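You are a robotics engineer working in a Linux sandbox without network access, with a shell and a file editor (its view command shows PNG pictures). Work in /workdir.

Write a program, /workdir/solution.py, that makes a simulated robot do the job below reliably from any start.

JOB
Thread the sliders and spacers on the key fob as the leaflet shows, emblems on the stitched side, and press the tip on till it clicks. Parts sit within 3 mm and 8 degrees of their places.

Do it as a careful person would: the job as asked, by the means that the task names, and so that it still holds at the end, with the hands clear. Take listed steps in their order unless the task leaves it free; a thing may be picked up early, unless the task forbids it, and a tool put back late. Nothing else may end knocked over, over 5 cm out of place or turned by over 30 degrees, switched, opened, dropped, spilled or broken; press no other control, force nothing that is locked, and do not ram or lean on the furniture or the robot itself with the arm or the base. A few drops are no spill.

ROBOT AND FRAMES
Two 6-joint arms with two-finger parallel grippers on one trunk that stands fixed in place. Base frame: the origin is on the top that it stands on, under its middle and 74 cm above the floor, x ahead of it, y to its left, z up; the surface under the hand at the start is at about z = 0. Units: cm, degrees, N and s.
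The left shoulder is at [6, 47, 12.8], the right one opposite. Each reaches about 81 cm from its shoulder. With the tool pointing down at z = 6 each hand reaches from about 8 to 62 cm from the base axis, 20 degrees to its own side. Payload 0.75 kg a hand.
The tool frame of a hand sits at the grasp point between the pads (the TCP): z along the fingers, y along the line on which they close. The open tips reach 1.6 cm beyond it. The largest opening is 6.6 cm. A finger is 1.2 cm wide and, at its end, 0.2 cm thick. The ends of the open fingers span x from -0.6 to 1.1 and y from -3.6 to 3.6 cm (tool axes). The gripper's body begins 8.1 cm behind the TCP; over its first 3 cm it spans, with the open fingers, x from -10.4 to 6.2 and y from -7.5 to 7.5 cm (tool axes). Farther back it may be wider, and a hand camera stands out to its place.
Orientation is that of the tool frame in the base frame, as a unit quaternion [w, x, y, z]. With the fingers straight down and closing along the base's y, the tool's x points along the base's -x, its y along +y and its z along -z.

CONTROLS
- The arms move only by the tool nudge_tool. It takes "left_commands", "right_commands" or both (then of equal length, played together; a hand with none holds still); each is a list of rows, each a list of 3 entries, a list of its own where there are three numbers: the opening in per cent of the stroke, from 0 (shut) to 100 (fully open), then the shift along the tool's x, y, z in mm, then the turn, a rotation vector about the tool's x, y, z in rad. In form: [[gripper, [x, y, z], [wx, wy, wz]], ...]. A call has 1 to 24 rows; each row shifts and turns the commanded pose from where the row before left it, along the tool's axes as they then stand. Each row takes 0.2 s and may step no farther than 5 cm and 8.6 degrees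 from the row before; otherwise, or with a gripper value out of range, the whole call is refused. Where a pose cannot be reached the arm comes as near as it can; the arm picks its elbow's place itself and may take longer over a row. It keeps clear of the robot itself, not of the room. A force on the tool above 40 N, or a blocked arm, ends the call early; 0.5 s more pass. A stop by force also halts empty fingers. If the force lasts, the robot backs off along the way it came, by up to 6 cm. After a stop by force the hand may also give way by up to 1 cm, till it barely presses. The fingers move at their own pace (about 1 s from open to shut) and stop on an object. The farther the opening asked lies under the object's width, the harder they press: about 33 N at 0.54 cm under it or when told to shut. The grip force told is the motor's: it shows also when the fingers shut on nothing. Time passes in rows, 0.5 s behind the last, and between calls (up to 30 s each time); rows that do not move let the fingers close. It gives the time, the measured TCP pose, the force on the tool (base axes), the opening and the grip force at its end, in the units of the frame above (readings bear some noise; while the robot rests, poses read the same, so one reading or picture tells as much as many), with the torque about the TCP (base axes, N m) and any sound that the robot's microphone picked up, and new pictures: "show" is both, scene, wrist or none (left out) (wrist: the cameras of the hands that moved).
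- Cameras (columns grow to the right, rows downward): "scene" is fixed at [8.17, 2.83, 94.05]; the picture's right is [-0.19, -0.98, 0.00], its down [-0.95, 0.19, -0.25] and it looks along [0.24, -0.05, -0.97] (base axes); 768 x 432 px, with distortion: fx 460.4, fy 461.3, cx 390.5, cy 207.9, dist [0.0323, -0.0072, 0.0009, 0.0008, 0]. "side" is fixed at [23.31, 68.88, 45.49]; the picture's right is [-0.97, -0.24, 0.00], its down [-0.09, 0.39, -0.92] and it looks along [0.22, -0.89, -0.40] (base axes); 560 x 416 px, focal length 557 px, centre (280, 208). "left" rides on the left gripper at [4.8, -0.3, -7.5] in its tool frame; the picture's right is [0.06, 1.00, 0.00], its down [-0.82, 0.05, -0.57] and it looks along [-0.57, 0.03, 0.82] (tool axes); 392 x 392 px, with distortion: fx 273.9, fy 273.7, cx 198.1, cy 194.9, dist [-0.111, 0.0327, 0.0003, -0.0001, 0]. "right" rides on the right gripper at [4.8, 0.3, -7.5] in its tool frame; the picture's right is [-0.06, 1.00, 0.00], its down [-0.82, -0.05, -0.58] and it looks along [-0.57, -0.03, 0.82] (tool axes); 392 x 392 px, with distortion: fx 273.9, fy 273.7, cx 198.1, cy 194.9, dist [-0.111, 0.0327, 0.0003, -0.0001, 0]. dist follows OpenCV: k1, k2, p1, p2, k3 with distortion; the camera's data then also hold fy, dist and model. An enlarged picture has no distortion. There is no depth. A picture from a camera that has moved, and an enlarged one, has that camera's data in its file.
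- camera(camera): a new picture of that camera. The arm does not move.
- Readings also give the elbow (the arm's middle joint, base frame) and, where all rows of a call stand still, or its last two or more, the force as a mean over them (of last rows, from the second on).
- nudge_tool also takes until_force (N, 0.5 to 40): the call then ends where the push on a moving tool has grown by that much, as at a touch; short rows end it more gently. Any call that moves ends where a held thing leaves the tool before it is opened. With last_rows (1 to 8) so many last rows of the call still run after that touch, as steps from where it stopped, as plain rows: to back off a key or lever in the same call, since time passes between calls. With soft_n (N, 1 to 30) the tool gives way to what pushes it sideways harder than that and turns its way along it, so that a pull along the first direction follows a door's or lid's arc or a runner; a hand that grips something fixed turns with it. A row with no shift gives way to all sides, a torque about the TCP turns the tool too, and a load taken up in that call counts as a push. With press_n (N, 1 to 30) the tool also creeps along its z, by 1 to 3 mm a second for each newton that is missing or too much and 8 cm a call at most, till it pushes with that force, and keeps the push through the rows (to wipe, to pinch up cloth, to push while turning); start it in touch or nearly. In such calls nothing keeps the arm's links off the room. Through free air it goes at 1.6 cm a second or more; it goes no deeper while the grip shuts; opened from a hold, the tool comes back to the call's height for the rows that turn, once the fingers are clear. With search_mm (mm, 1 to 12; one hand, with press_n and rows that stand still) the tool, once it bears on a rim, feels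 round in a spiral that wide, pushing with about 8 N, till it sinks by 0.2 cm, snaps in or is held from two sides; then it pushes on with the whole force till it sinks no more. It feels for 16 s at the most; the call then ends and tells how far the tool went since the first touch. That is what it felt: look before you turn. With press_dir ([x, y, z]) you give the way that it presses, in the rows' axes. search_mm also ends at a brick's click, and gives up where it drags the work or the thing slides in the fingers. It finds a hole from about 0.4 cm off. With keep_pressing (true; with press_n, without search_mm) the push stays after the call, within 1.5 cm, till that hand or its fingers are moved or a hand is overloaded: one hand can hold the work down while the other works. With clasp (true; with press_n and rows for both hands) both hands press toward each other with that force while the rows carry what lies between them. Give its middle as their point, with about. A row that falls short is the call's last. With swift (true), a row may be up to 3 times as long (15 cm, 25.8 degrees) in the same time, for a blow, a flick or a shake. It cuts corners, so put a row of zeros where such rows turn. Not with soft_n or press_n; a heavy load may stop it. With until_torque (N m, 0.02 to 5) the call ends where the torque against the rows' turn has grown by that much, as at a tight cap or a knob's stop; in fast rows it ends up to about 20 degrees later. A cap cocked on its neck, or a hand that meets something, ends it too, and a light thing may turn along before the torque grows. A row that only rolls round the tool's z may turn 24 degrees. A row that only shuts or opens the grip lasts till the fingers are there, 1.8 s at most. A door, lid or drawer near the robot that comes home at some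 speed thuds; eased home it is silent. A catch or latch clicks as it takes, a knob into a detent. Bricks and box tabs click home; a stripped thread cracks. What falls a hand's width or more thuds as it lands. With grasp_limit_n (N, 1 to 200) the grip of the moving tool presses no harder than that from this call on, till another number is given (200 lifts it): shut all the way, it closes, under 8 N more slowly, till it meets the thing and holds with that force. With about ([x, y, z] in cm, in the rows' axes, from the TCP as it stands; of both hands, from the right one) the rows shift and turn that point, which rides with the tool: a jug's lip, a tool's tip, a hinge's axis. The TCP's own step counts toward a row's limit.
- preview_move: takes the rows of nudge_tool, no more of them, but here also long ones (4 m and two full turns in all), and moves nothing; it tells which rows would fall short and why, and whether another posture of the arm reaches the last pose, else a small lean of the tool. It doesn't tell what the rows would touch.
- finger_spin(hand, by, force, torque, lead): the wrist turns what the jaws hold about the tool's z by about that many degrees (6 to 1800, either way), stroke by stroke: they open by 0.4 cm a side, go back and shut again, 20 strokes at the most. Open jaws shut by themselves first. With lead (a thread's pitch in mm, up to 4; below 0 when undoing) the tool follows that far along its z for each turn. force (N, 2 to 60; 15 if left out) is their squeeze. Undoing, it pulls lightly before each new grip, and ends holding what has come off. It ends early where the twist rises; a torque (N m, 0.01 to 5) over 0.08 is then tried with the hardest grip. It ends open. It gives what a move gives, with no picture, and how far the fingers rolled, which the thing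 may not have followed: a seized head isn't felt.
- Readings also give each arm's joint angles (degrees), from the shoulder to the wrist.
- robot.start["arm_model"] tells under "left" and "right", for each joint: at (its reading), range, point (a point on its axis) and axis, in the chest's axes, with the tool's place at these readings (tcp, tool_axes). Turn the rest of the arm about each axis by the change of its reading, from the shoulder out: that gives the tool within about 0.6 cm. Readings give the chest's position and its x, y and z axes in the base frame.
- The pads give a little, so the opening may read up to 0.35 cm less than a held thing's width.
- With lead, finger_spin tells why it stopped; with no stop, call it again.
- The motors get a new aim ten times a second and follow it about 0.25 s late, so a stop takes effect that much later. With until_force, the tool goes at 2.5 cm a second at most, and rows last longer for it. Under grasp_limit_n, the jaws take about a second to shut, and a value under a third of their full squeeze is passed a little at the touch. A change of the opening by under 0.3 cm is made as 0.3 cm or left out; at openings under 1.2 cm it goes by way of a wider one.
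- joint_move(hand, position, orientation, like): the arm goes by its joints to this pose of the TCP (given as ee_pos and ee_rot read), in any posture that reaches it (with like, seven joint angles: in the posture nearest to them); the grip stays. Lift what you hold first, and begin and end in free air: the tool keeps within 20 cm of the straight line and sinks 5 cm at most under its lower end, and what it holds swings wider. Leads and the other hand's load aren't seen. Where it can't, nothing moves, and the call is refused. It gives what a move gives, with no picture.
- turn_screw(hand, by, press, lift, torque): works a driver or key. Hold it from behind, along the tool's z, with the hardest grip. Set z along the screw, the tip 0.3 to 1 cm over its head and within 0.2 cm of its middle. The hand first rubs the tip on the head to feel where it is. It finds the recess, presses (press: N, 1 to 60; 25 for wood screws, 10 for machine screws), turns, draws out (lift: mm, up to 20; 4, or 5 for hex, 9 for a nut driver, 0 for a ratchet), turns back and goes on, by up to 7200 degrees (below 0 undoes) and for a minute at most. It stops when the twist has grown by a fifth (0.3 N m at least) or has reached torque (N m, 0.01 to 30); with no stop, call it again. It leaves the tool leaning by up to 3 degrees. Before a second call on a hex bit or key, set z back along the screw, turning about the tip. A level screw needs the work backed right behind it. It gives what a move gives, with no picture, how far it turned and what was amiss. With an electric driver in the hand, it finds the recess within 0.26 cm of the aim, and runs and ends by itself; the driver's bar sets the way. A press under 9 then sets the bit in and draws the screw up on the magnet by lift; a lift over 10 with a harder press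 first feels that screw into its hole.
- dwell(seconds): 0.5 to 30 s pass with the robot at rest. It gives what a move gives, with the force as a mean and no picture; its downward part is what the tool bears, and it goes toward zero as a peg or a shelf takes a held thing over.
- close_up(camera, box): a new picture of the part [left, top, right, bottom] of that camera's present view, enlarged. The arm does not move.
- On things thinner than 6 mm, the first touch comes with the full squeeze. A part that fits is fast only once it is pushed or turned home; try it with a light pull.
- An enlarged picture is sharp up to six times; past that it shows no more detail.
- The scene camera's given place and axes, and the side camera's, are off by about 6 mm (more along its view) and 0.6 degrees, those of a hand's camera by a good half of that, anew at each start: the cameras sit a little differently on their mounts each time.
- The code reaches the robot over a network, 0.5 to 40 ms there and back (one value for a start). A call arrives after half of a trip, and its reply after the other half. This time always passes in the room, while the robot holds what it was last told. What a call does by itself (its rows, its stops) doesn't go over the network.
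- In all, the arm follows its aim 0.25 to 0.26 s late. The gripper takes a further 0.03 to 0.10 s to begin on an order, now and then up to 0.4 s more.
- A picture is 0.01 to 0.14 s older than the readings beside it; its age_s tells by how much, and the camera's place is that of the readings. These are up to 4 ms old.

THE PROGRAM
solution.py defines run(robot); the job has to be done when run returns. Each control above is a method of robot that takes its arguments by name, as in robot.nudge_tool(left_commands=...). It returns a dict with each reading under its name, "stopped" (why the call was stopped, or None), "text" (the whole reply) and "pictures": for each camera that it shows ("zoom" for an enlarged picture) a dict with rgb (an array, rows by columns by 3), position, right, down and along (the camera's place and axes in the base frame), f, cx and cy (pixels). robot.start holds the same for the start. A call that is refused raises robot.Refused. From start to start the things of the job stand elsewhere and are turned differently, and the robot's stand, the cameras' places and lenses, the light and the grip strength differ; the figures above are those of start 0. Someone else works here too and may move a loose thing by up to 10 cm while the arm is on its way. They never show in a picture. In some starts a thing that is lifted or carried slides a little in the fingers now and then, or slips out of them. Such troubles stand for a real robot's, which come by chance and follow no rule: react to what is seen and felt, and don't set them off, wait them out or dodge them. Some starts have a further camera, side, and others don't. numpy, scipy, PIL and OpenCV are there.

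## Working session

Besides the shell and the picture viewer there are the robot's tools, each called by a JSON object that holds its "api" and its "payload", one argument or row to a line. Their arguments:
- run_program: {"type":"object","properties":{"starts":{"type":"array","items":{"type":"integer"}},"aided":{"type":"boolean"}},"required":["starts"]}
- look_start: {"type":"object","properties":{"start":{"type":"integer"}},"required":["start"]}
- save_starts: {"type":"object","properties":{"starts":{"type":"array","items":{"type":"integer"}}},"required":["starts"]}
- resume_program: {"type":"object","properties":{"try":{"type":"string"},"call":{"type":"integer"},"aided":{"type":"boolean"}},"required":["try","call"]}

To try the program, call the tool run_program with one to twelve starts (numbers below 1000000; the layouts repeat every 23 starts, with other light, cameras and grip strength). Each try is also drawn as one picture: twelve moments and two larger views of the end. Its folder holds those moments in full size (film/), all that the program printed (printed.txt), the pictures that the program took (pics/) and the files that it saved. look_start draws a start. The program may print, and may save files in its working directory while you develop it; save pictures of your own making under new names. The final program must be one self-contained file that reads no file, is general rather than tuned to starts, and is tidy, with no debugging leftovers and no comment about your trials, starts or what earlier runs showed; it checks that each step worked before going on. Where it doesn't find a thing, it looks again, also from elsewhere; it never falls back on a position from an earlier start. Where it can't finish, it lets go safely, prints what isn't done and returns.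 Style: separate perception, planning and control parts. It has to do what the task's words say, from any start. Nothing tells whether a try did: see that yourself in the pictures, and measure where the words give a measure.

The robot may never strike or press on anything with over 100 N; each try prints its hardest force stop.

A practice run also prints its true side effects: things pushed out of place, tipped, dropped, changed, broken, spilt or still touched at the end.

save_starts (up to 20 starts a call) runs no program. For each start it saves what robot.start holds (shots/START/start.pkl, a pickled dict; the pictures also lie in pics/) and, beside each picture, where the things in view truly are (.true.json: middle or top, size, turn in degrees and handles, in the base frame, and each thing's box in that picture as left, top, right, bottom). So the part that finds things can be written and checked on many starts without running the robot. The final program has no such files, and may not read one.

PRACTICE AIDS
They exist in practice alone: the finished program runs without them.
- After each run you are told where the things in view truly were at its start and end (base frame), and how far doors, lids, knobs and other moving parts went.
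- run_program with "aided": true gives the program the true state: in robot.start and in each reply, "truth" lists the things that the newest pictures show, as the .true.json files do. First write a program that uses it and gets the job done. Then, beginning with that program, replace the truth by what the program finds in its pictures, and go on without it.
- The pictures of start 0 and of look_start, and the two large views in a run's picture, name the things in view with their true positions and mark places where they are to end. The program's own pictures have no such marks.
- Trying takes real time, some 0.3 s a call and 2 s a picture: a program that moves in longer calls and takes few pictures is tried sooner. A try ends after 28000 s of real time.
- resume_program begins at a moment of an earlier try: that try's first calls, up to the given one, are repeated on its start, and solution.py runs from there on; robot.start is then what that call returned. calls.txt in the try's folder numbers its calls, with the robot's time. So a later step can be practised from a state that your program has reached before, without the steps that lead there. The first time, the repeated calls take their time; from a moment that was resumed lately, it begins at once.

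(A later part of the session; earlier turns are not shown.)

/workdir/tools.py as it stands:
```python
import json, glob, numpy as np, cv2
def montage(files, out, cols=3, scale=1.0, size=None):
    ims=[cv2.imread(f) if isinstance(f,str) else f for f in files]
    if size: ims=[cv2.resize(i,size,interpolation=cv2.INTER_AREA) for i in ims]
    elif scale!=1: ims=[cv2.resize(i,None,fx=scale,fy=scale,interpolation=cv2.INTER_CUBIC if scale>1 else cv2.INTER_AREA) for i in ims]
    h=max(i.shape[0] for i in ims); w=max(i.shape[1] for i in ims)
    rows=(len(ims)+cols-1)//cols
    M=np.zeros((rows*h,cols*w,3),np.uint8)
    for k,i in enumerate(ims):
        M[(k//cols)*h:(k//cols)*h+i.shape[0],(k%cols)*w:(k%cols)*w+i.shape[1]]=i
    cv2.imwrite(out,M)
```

View /workdir/v/a.png

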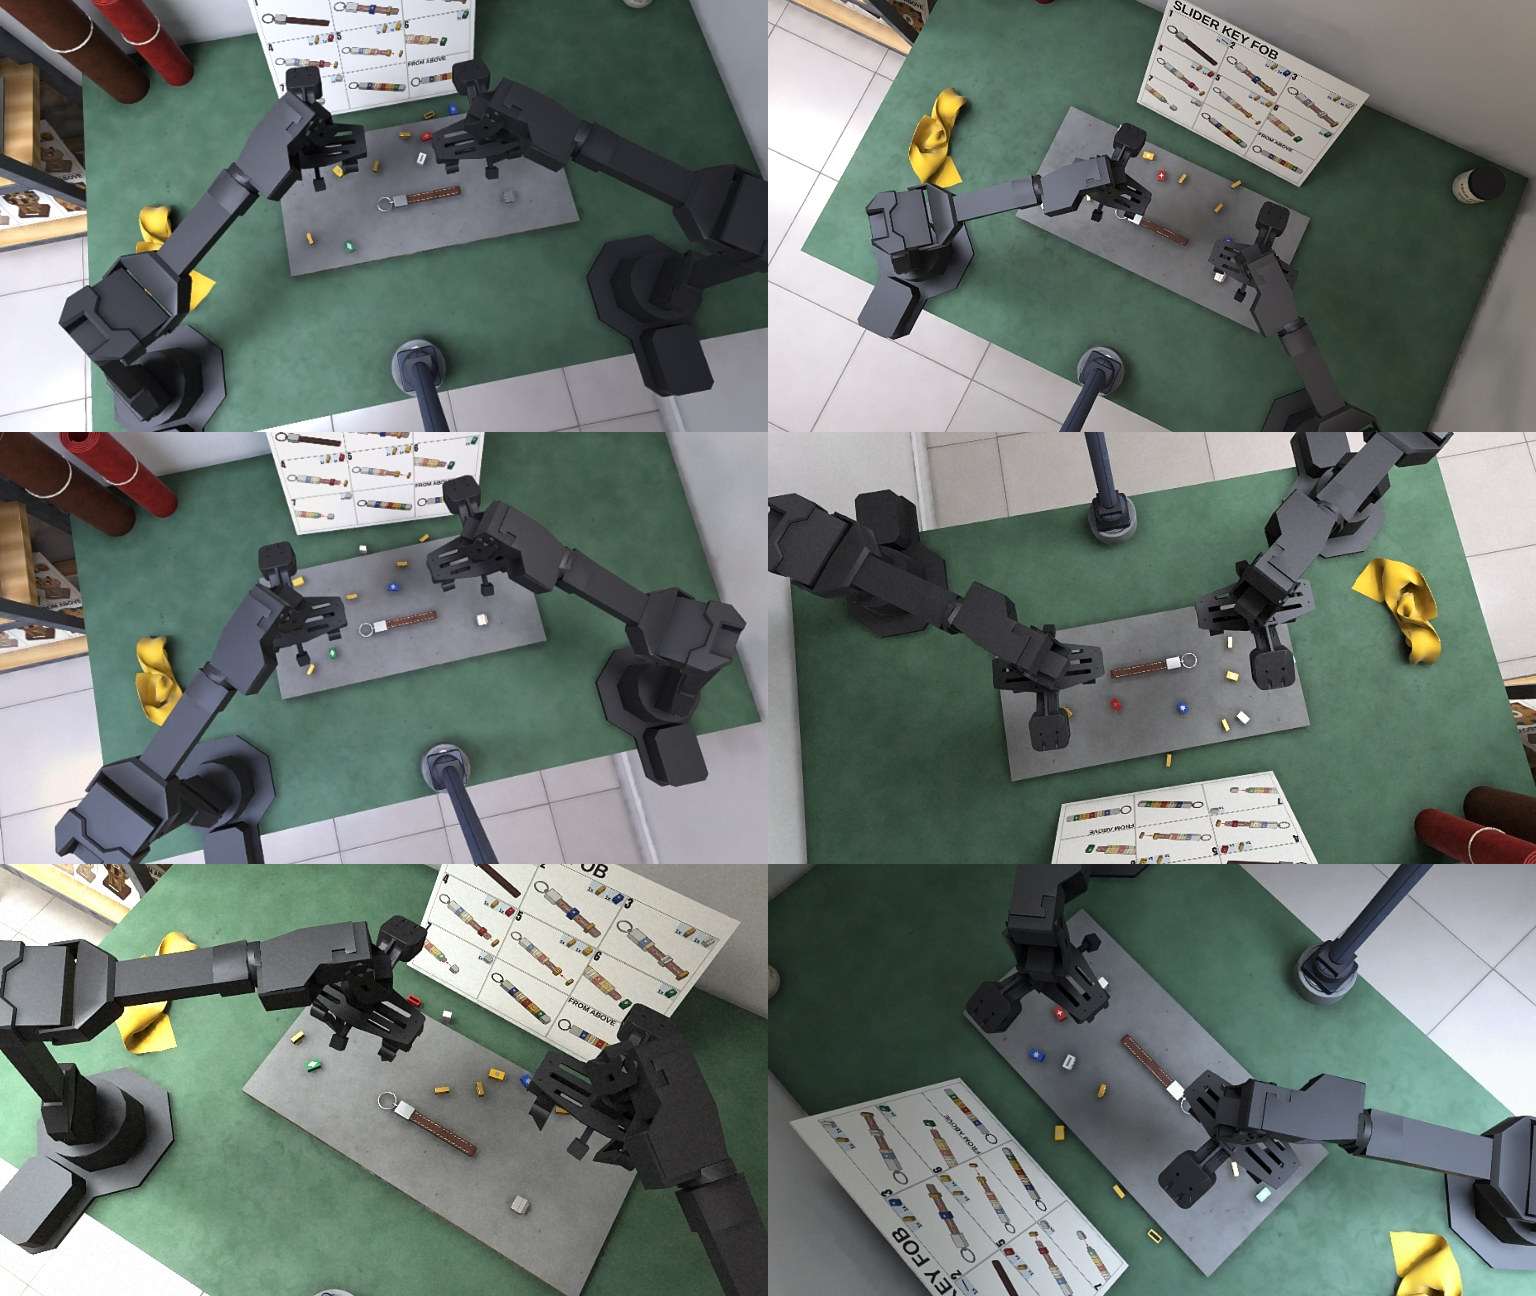

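View /workdir/v/b.png

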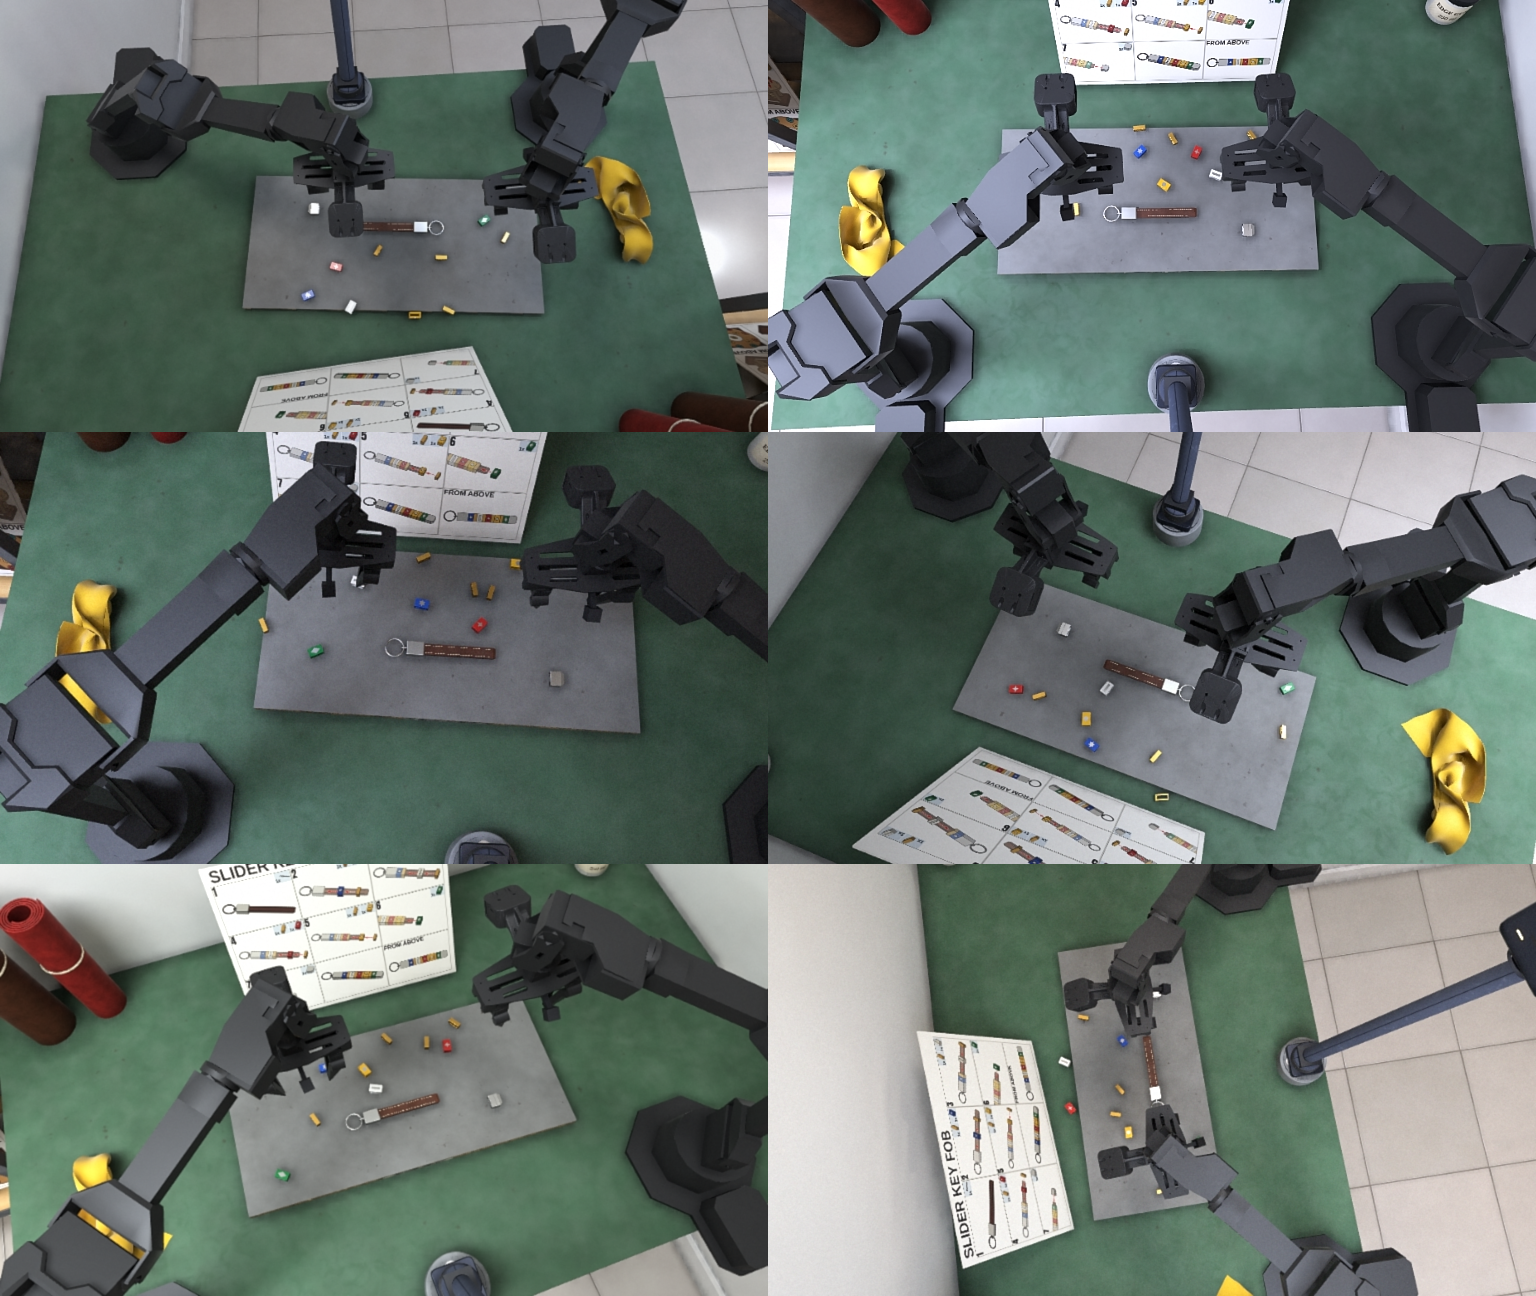

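```bash
cd /workdir; cat > solution.py <<'EOF'
import numpy as np
def run(robot):
    print([m for m in dir(robot) if not m.startswith('_')])
    r=robot.close_up(camera="side", box=[0,80,240,360])
    print(r['text'])
    print({k:v for k,v in r['pictures']['zoom'].items() if k!='rgb'}, r['pictures']['zoom']['rgb'].shape)
    robot.close_up(camera="side", box=[220,220,320,320])
    robot.close_up(camera="side", box=[300,220,400,320])
    robot.close_up(camera="right", box=[180,30,370,130])
    robot.close_up(camera="right", box=[50,20,120,90])
    robot.close_up(camera="right", box=[200,130,290,220])
    robot.close_up(camera="right", box=[150,180,230,240])
    r=robot.close_up(camera="scene", box=[240,0,480,120])
    print(r['text'])
    print({k:v for k,v in r['pictures']['zoom'].items() if k!='rgb'}, r['pictures']['zoom']['rgb'].shape)
    r=robot.nudge_tool(left_commands=[[100,[0,20,0],[0,0,0]]]*10, right_commands=[[100,[0,-15,0],[0,0,0]]]*10, show="both")
    print(r['text'])
    robot.close_up(camera="scene", box=[240,0,480,120])
    robot.close_up(camera="scene", box=[370,100,470,220])
EOF
```

```text
(no output)
```

{"api": "run_program", "payload": {
  "starts": [0],
  "aided": true
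}}

```text
start 0: the program ran to its end; ended at 3 s after 11 calls; force stops 0; side effects: none; picture: runs/002_start0/film.png
truly, at the start (base frame, cm): slider key fob middle [32.5, -7.0, 2.0], turned 90.0 degrees; blue slider middle [51.1, -18.7, 0.6], turned -86.0 degrees; brass spacer middle [46.8, -6.9, 2.0], turned 166.0 degrees; white slider middle [40.7, -9.3, 2.0], turned 59.0 degrees; brass spacer middle [50.9, -13.3, 0.4], turned -75.0 degrees; red slider middle [45.5, -11.4, 2.0], turned -171.0 degrees; brass spacer middle [28.2, 16.5, 2.0], turned 102.0 degrees; yellow slider middle [41.3, 8.4, 2.0], turned -55.0 degrees; brass spacer middle [40.9, 0.5, 2.0], turned 64.0 degrees; green slider middle [25.1, 8.9, 2.0], turned -66.0 degrees; silver strap tip middle [29.0, -25.5, 2.0], turned -90.0 degrees; key fob board middle [35.5, -8.5, 0.7], turned -90.0 degrees; key fob leaflet middle [64.8, -3.1, 13.3], turned -90.0 degrees; yellow duster middle [31.2, 45.9, 2.3], its own corners [[42.1, 48.5, 0.2], [32.7, 46.9, 0.1], [23.5, 36.8, 0.1], [33.2, 48.8, 6.2]], 20% lying open
truly, at the end (base frame, cm): slider key fob middle [32.5, -7.0, 2.0], turned 90.0 degrees; blue slider middle [51.1, -18.7, 0.6], turned -86.0 degrees; brass spacer middle [46.8, -6.9, 2.0], turned 166.0 degrees; white slider middle [40.7, -9.3, 2.0], turned 59.0 degrees; brass spacer middle [50.9, -13.3, 0.4], turned -75.0 degrees; red slider middle [45.5, -11.4, 2.0], turned -171.0 degrees; brass spacer middle [28.2, 16.5, 2.0], turned 102.0 degrees; yellow slider middle [41.3, 8.4, 2.0], turned -55.0 degrees; brass spacer middle [40.9, 0.5, 2.0], turned 64.0 degrees; green slider middle [25.1, 8.9, 2.0], turned -66.0 degrees; silver strap tip middle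 [29.0, -25.5, 2.0], turned -90.0 degrees; yellow duster middle [31.2, 45.9, 2.3], its own corners [[42.1, 48.5, 0.2], [32.7, 46.9, 0.1], [23.5, 36.8, 0.1], [33.2, 48.8, 6.2]], 20% lying open; key fob board middle [35.5, -8.5, 0.7], turned -90.0 degrees; rolled hide middle [72.5, 40.5, 13.5], turned 130.0 degrees; rolled hide middle [71.0, 51.5, 17.0], turned 130.0 degrees; key fob leaflet middle [64.8, -3.1, 13.3], turned -90.0 degrees
['Refused', 'start']
1.49 times; it has an f, cx and cy of its own
{'position': array([23.31, 68.88, 45.49]), 'right': array([-0.9719, -0.2354,  0.    ]), 'down': array([-0.0933,  0.3853, -0.918 ]), 'along': array([ 0.2161, -0.8922, -0.3965]), 'f': 827.2, 'cx': 416.0, 'cy': 190.2, 'age_s': 0.035} (416, 560, 3)
3.21 times; it has an f, cx and cy of its own
{'position': array([ 8.17,  2.83, 94.05]), 'right': array([-0.1912, -0.9815,  0.    ]), 'down': array([-0.9514,  0.1854, -0.2458]), 'along': array([ 0.2413, -0.047 , -0.9693]), 'f': 1478.0, 'cx': 481.3, 'cy': 689.3, 'age_s': 0.043} (435, 768, 3)
time: 3.0
left_ee_pos: [34.13, 29.76, 24.61]
left_ee_rot: [-0.008, 0.002, 1.0, 0.004]
left_force: [9.5, -6.3, 4.7]
left_moment: [0.23, 0.21, -0.01]
left_opening: 6.6
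left_finger_force: 0.1
left_joint angles: [31.4, -4.9, 0.0, 92.3, 0.1, 93.7, 31.2]
left_elbow: [8.9, 45.19, 43.2]
right_ee_pos: [31.84, -30.16, 22.3]
right_ee_rot: [-0.009, -0.003, 1.0, -0.005]
right_force: [8.4, 5.9, 4.0]
right_moment: [-0.22, 0.24, -0.01]
right_opening: 6.6
right_finger_force: 0.2
right_joint angles: [33.1, -8.9, 0.0, 101.0, 0.0, 89.1, 32.7]
right_elbow: [7.1, -46.3, 43.39]
left joints allow a turn about the tool's z of: [200.0, -140.0]
right joints allow a turn about the tool's z of: [140.0, -200.0]
chest position: [0.02, -0.01, 12.82]
chest axes: [[1.0, 0.0, 0.0], [0.0, 1.0, 0.0], [0.0, 0.0, 1.0]]
```

{"api": "save_starts", "payload": {
  "starts": [12,13,14,15,16,17,18,19,20,21,22,23,24,25]
}}

```text
shots/12: start.pkl, pics/000_scene.true.json, pics/000_right.true.json, pics/000_left.true.json, pics/000_side.true.json
shots/13: start.pkl, pics/000_scene.true.json, pics/000_right.true.json, pics/000_left.true.json, pics/000_side.true.json
shots/14: start.pkl, pics/000_scene.true.json, pics/000_right.true.json, pics/000_left.true.json, pics/000_side.true.json
shots/15: start.pkl, pics/000_scene.true.json, pics/000_right.true.json, pics/000_left.true.json, pics/000_side.true.json
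shots/16: start.pkl, pics/000_scene.true.json, pics/000_right.true.json, pics/000_left.true.json, pics/000_side.true.json
shots/17: start.pkl, pics/000_scene.true.json, pics/000_right.true.json, pics/000_left.true.json, pics/000_side.true.json
shots/18: start.pkl, pics/000_scene.true.json, pics/000_right.true.json, pics/000_left.true.json, pics/000_side.true.json
shots/19: start.pkl, pics/000_scene.true.json, pics/000_right.true.json, pics/000_left.true.json, pics/000_side.true.json
shots/20: start.pkl, pics/000_scene.true.json, pics/000_right.true.json, pics/000_left.true.json, pics/000_side.true.json
shots/21: start.pkl, pics/000_scene.true.json, pics/000_right.true.json, pics/000_left.true.json, pics/000_side.true.json
shots/22: start.pkl, pics/000_scene.true.json, pics/000_right.true.json, pics/000_left.true.json, pics/000_side.true.json
shots/23: start.pkl, pics/000_scene.true.json, pics/000_right.true.json, pics/000_left.true.json, pics/000_side.true.json
shots/24: start.pkl, pics/000_scene.true.json, pics/000_right.true.json, pics/000_left.true.json, pics/000_side.true.json
shots/25: start.pkl, pics/000_scene.true.json, pics/000_right.true.json, pics/000_left.true.json, pics/000_side.true.json
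```

```bash
cd /workdir; ls -R runs/002_start0; cat runs/002_start0/calls.txt; python3 -c "
from tools import *
f=sorted(glob.glob('runs/002_start0/pics/*zoom*.png'));print(f)
montage(f[:7],'v/a.png',3)
montage(f[7:],'v/b.png',2)
"
```

```text
runs/002_start0:
calls.txt
film
film.png
pics
printed.txt
solution.py

runs/002_start0/film:
00_0s.png
01_0s.png
02_0s.png
03_3s.png
04_3s.png
05_3s.png
06_3s.png
07_3s.png
08_3s.png
09_3s.png
10_3s.png
11_3s.png

runs/002_start0/pics:
000_left.json
000_left.png
000_right.json
000_right.png
000_scene.json
000_scene.png
000_side.json
000_side.png
001_zoom.json
001_zoom.png
002_zoom.json
002_zoom.png
003_zoom.json
003_zoom.png
004_zoom.json
004_zoom.png
005_zoom.json
005_zoom.png
006_zoom.json
006_zoom.png
007_zoom.json
007_zoom.png
008_zoom.json
008_zoom.png
009_left.json
009_left.png
009_right.json
009_right.png
009_scene.json
009_scene.png
010_zoom.json
010_zoom.png
011_zoom.json
011_zoom.png
1 0.1 s close_up
2 0.1 s close_up
3 0.1 s close_up
4 0.2 s close_up
5 0.2 s close_up
6 0.3 s close_up
7 0.3 s close_up
8 0.4 s close_up
9 3.0 s nudge_tool
10 3.0 s close_up
11 3.1 s close_up
['runs/002_start0/pics/001_zoom.png', 'runs/002_start0/pics/002_zoom.png', 'runs/002_start0/pics/003_zoom.png', 'runs/002_start0/pics/004_zoom.png', 'runs/002_start0/pics/005_zoom.png', 'runs/002_start0/pics/006_zoom.png', 'runs/002_start0/pics/007_zoom.png', 'runs/002_start0/pics/008_zoom.png', 'runs/002_start0/pics/010_zoom.png', 'runs/002_start0/pics/011_zoom.png']
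```

View /workdir/v/a.png

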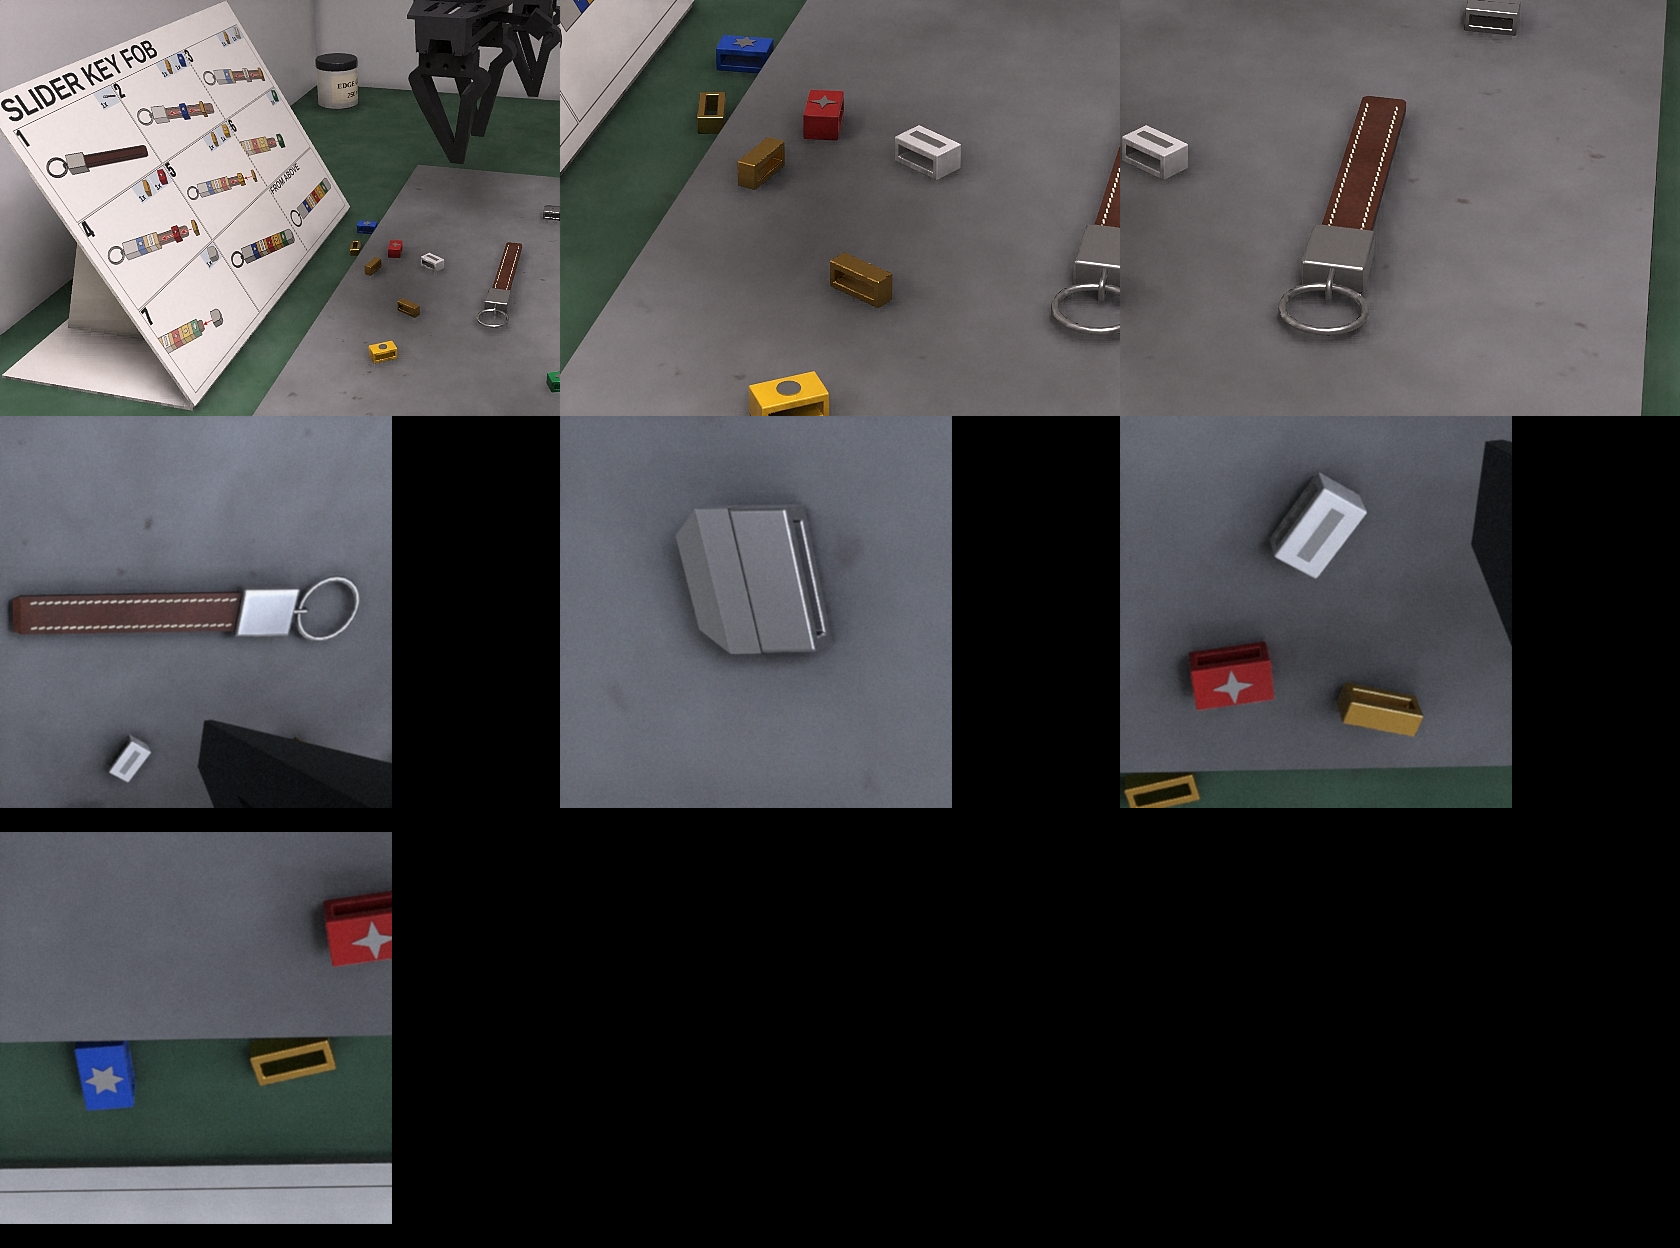

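View /workdir/v/b.png

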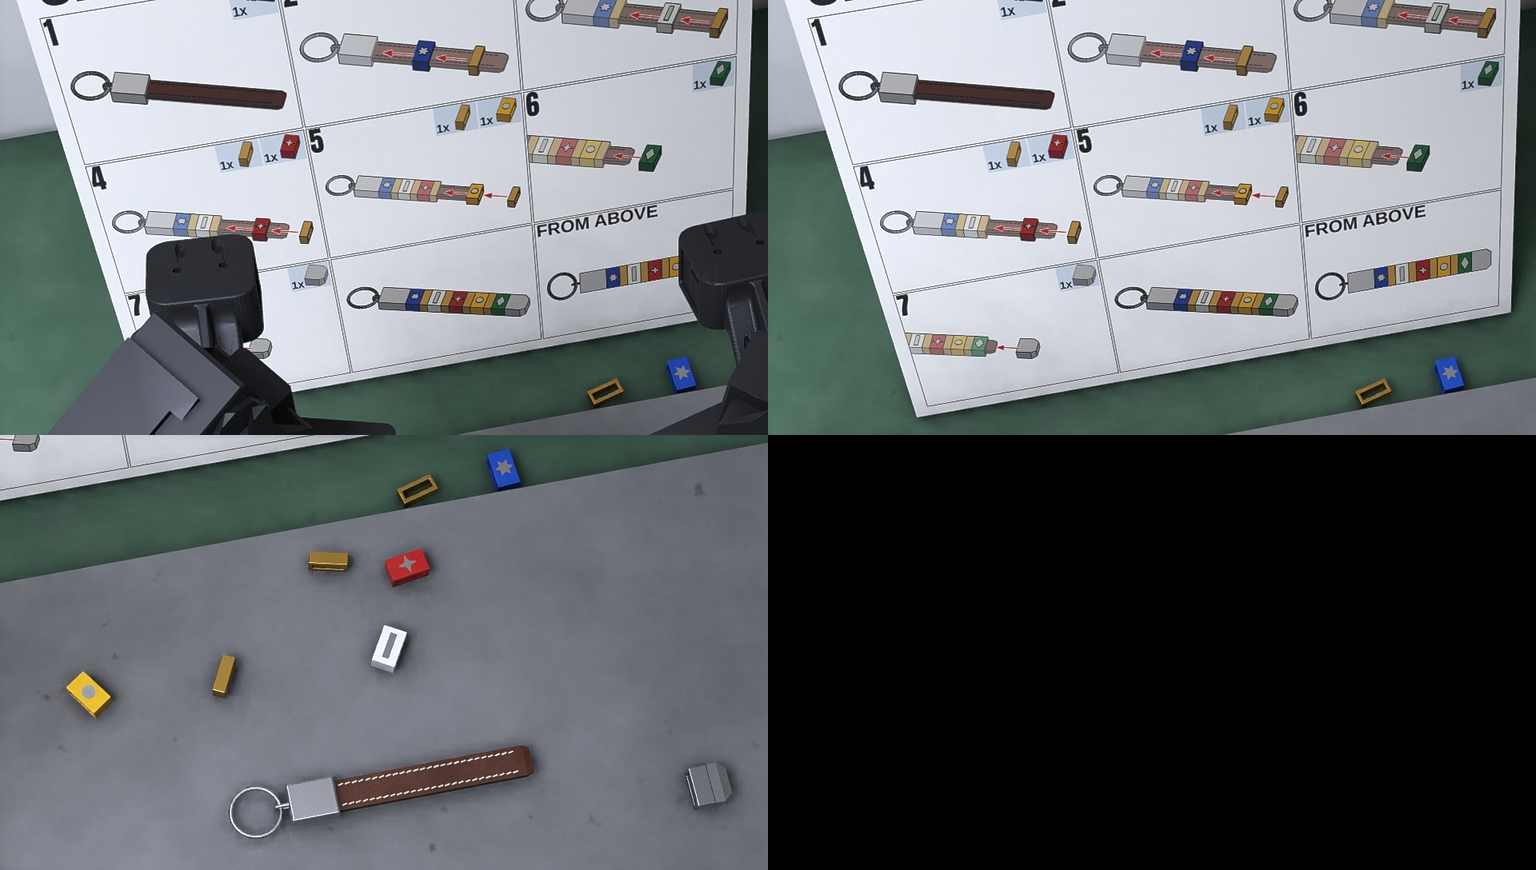

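View /workdir/runs/002_start0/film.png

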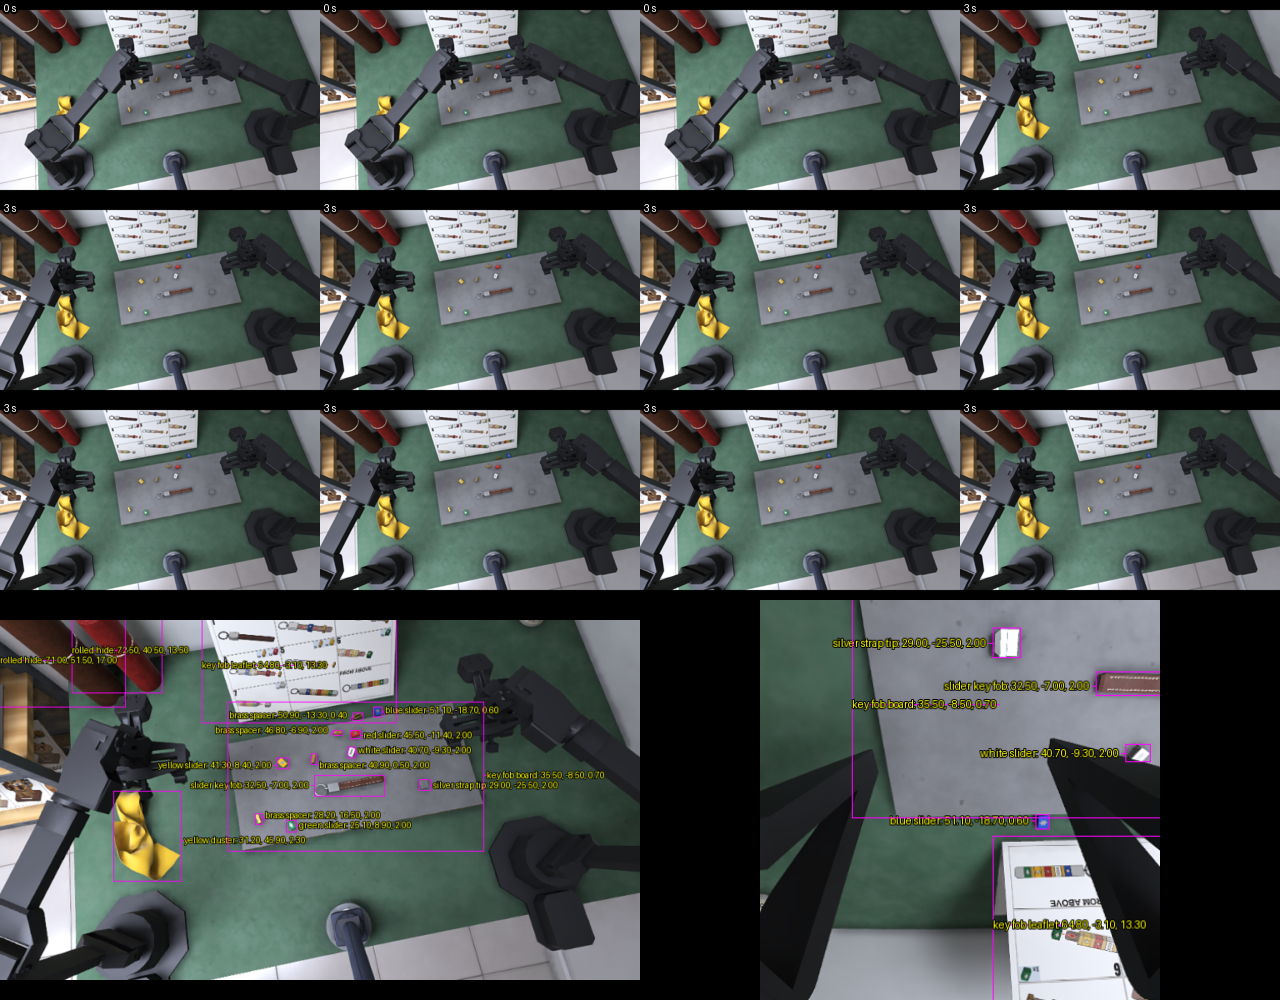

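```bash
cd /workdir; python3 -c "
from tools import *
import pickle
for i in range(26):
    d=pickle.load(open(f'shots/{i}/start.pkl','rb'))
    T={}
    for c in d['pictures']:
        for t in json.load(open(f'shots/{i}/pics/000_{c}.true.json'))['things']:
            T[(t['name'],tuple(t['centre']))]=t
    b=[t for t in T.values() if 'board' in t['name']][0]
    l=[t for t in T.values() if 'leaflet' in t['name']][0]
    f=[t for t in T.values() if 'slider key' in t['name']][0]
    s=d['pictures']['scene']
    print('--',i,list(d['pictures']),'board',b['centre'],b['yaw'],'leaf',l['centre'],l['yaw'],'fob',f['centre'],f['yaw'],'cam',s['position'],s['f'],d['pictures']['left']['f'],d['pictures']['left']['rgb'].shape, len(T))
    for t in T.values():
        if ('slider' in t['name'] and 'fob' not in t['name'] or 'spacer' in t['name']) and (t['tilt']!=0 or abs(t['centre'][2]-2)>0.1):
            print('       ',t['name'],t['centre'],t.get('yaw'),t.get('tilt'),t.get('foot_top_z'))
"
```

```text
-- 0 ['scene', 'right', 'left', 'side'] board [35.5, -8.5, 0.7] -90.0 leaf [64.8, -3.1, 13.3] -90.0 fob [32.5, -7.0, 2.0] 90.0 cam [ 8.17  2.83 94.05] 460.4 273.9 (392, 392, 3) 14
        blue slider [51.1, -18.7, 0.6] -86.0 0 [0.0, 1.1]
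        brass spacer [50.9, -13.3, 0.4] -75.0 90 [0.0, 0.8]
-- 1 ['scene', 'right', 'left', 'side'] board [35.7, 2.2, 0.7] -90.0 leaf [65.8, -2.3, 13.3] -93.0 fob [32.7, 3.7, 2.0] 90.0 cam [ 22.41  -1.45 134.  ] 593.2 273.9 (392, 392, 3) 13
-- 2 ['scene', 'right', 'left', 'side'] board [35.5, 1.5, 0.7] -90.0 leaf [65.8, -0.6, 13.3] -95.0 fob [32.5, 3.0, 2.0] 90.0 cam [16.53  8.06 97.68] 432.0 273.9 (392, 392, 3) 14
        white slider [51.0, 6.9, 1.2] -106.0 90 [0.0, 2.3]
        brass spacer [50.6, -7.4, 0.6] -155.0 0 [0.0, 1.1]
-- 3 ['scene', 'right', 'left', 'side'] board [35.5, 1.5, 0.7] -90.0 leaf [65.8, 1.1, 13.3] -92.0 fob [32.5, 3.0, 2.0] 90.0 cam [42.23  2.34 97.58] 466.9 273.9 (392, 392, 3) 13
        brass spacer [51.2, 2.5, 0.6] 73.0 0 [0.0, 1.1]
-- 4 ['scene', 'right', 'left', 'side'] board [35.3, 1.8, 0.7] -92.0 leaf [65.9, -0.4, 13.3] -93.0 fob [32.4, 3.4, 2.0] 88.0 cam [ 4.54 -5.82 92.3 ] 593.2 273.9 (392, 392, 3) 13
        white slider [51.3, 9.6, 1.2] -76.0 90 [0.0, 2.3]
        red slider [51.4, 16.1, 0.7] 32.0 90 [0.0, 1.4]
-- 5 ['scene', 'right', 'left', 'side'] board [35.5, -8.5, 0.7] -90.0 leaf [66.9, -9.3, 13.3] -90.0 fob [32.5, -7.0, 2.0] 90.0 cam [45.37  7.1  96.12] 577.9 273.9 (392, 392, 3) 14
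        brass spacer [51.2, 11.3, 0.4] -166.0 90 [0.0, 0.8]
        brass spacer [50.6, 2.2, 0.6] 176.0 0 [0.0, 1.1]
        yellow slider [51.2, -11.6, 0.6] -44.0 0 [0.0, 1.1]
-- 6 ['scene', 'right', 'left', 'side'] board [34.2, 7.6, 0.7] -95.0 leaf [66.9, 1.0, 13.3] -86.0 fob [31.3, 9.3, 2.0] 85.0 cam [55.95  4.59 97.08] 473.2 273.9 (392, 392, 3) 14
        yellow slider [49.3, 10.6, 0.7] 175.0 90 [0.0, 1.4]
-- 7 ['scene', 'right', 'left', 'side'] board [33.8, 2.2, 0.7] -91.0 leaf [66.9, -1.0, 13.3] -90.0 fob [30.8, 3.7, 2.0] 89.0 cam [ 15.71   2.68 100.02] 525.4 273.9 (392, 392, 3) 13
-- 8 ['scene', 'right', 'left', 'side'] board [35.0, 4.6, 0.7] -92.0 leaf [62.2, 13.2, 13.3] -92.0 fob [32.0, 6.2, 2.0] 89.0 cam [ 6.97 14.5  92.74] 582.4 273.9 (392, 392, 3) 14
-- 9 ['scene', 'right', 'left', 'side'] board [35.6, 5.3, 0.7] -89.0 leaf [63.6, 4.1, 13.3] -89.0 fob [32.6, 6.8, 2.0] 91.0 cam [52.27 15.26 93.14] 514.2 273.9 (392, 392, 3) 13
        brass spacer [50.8, 16.0, 0.4] -82.0 90 [0.0, 0.8]
-- 10 ['scene', 'right', 'left', 'side'] board [33.9, -2.0, 0.7] -93.0 leaf [66.1, -2.6, 13.3] -93.0 fob [31.0, -0.3, 2.0] 87.0 cam [ 2.93  9.81 91.83] 525.4 273.9 (392, 392, 3) 14
-- 11 ['scene', 'right', 'left', 'side'] board [35.5, -3.5, 0.7] -90.0 leaf [65.6, 7.6, 13.3] -84.0 fob [32.5, -2.0, 2.0] 90.0 cam [ 34.26  17.96 130.33] 593.2 273.9 (392, 392, 3) 14
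        white slider [51.3, -8.3, 0.6] 57.0 0 [0.0, 1.1]
        red slider [51.4, 2.1, 0.6] 29.0 0 [0.0, 1.1]
-- 12 ['scene', 'right', 'left', 'side'] board [35.5, 1.5, 0.7] -90.0 leaf [64.5, 5.6, 13.3] -88.0 fob [32.5, 3.0, 2.0] 90.0 cam [19.75 -2.05 96.45] 578.8 273.9 (392, 392, 3) 13
        brass spacer [51.1, 5.4, 0.6] -93.0 0 [0.0, 1.1]
-- 13 ['scene', 'right', 'left', 'side'] board [35.5, 1.5, 0.7] -90.0 leaf [65.5, -6.4, 13.3] -96.0 fob [32.5, 3.0, 2.0] 90.0 cam [ -5.18  27.36 127.68] 593.2 273.9 (392, 392, 3) 13
        brass spacer [50.7, -15.9, 1.2] -90.0 39 [0.0, 2.3]
        red slider [51.0, -12.6, 0.6] 18.0 0 [0.0, 1.1]
-- 14 ['scene', 'right', 'left', 'side'] board [35.5, 6.5, 0.7] -90.0 leaf [65.5, 11.3, 13.3] -86.0 fob [32.5, 8.0, 2.0] 90.0 cam [17.77 -6.23 95.39] 593.2 273.9 (392, 392, 3) 13
        brass spacer [51.3, -4.2, 0.6] -150.0 0 [0.0, 1.1]
-- 15 ['scene', 'right', 'left', 'side'] board [35.5, -8.5, 0.7] -90.0 leaf [65.6, -5.4, 13.3] -91.0 fob [32.5, -7.0, 2.0] 90.0 cam [ 47.12 -12.42  97.59] 414.1 273.9 (392, 392, 3) 13
        red slider [50.4, -29.4, 1.2] -90.0 49 [0.0, 2.5]
-- 16 ['scene', 'right', 'left', 'side'] board [34.3, -1.1, 0.7] -91.0 leaf [65.2, -9.5, 13.3] -90.0 fob [31.4, 0.5, 2.0] 89.0 cam [-12.45  -2.23 127.18] 593.2 273.9 (392, 392, 3) 14
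-- 17 ['scene', 'right', 'left', 'side'] board [34.4, 1.8, 0.7] -91.0 leaf [65.7, -8.4, 13.3] -85.0 fob [31.4, 3.3, 2.0] 89.0 cam [ 5.55  5.39 97.07] 540.5 273.9 (392, 392, 3) 14
        brass spacer [51.4, 7.8, 0.6] 1.0 0 [0.0, 1.1]
        yellow slider [49.3, -2.8, 0.6] 9.0 0 [0.0, 1.1]
-- 18 ['scene', 'right', 'left', 'side'] board [35.3, -6.5, 0.7] -89.0 leaf [62.5, -18.8, 13.3] -92.0 fob [32.3, -5.0, 2.0] 91.0 cam [-2.09 -9.58 94.56] 593.2 273.9 (392, 392, 3) 14
        brass spacer [50.2, -3.3, 0.4] 172.0 90 [0.0, 0.8]
-- 19 ['scene', 'right', 'left', 'side'] board [34.7, 9.9, 0.7] -90.0 leaf [65.7, 5.1, 13.3] -85.0 fob [31.7, 11.3, 2.0] 90.0 cam [ 4.98 17.27 97.38] 485.8 273.9 (392, 392, 3) 14
        blue slider [51.5, -0.6, 0.6] 160.0 0 [0.0, 1.1]
        white slider [49.9, 27.6, 1.2] -92.0 90 [0.0, 2.3]
-- 20 ['scene', 'right', 'left', 'side'] board [34.3, 7.8, 0.7] -91.0 leaf [67.6, 11.0, 13.3] -88.0 fob [31.3, 9.3, 2.0] 89.0 cam [ 5.23 16.99 95.83] 437.8 273.9 (392, 392, 3) 14
        red slider [51.0, -12.9, 0.6] -169.0 0 [0.0, 1.1]
-- 21 ['scene', 'right', 'left', 'side'] board [33.6, 9.8, 0.7] -96.0 leaf [65.8, 6.1, 13.3] -94.0 fob [30.7, 11.6, 2.0] 84.0 cam [ 5.7  17.72 92.63] 515.4 273.9 (392, 392, 3) 13
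-- 22 ['scene', 'right', 'left', 'side'] board [35.6, 12.5, 0.7] -90.0 leaf [66.1, 18.7, 13.3] -86.0 fob [32.6, 14.0, 2.0] 90.0 cam [43.95 19.35 95.72] 464.2 273.9 (392, 392, 3) 13
        blue slider [50.7, 5.1, 0.6] -10.0 0 [0.0, 1.1]
-- 23 ['scene', 'right', 'left', 'side'] board [35.5, -8.5, 0.7] -90.0 leaf [64.8, -3.1, 13.3] -90.0 fob [32.5, -7.0, 2.0] 90.0 cam [ 26.84 -17.04 131.55] 593.2 273.9 (392, 392, 3) 14
        blue slider [51.1, -18.7, 0.6] -86.0 0 [0.0, 1.1]
        brass spacer [50.9, -13.3, 0.4] -75.0 90 [0.0, 0.8]
-- 24 ['scene', 'right', 'left', 'side'] board [35.7, 2.2, 0.7] -90.0 leaf [65.8, -2.3, 13.3] -93.0 fob [32.7, 3.7, 2.0] 90.0 cam [49.43 18.39 96.92] 593.2 273.9 (392, 392, 3) 13
-- 25 ['scene', 'right', 'left', 'side'] board [35.5, 1.5, 0.7] -90.0 leaf [65.8, -0.6, 13.3] -95.0 fob [32.5, 3.0, 2.0] 90.0 cam [ 16.44   6.36 133.04] 593.2 273.9 (392, 392, 3) 13
        white slider [51.0, 6.9, 1.2] -106.0 90 [0.0, 2.3]
        brass spacer [50.6, -7.4, 0.6] -155.0 0 [0.0, 1.1]
```

```bash
cd /workdir; python3 -c "
from tools import *
montage([f'shots/{i}/pics/000_side.png' for i in range(12)],'v/a.png',3)
"
```

```text
(no output)
```

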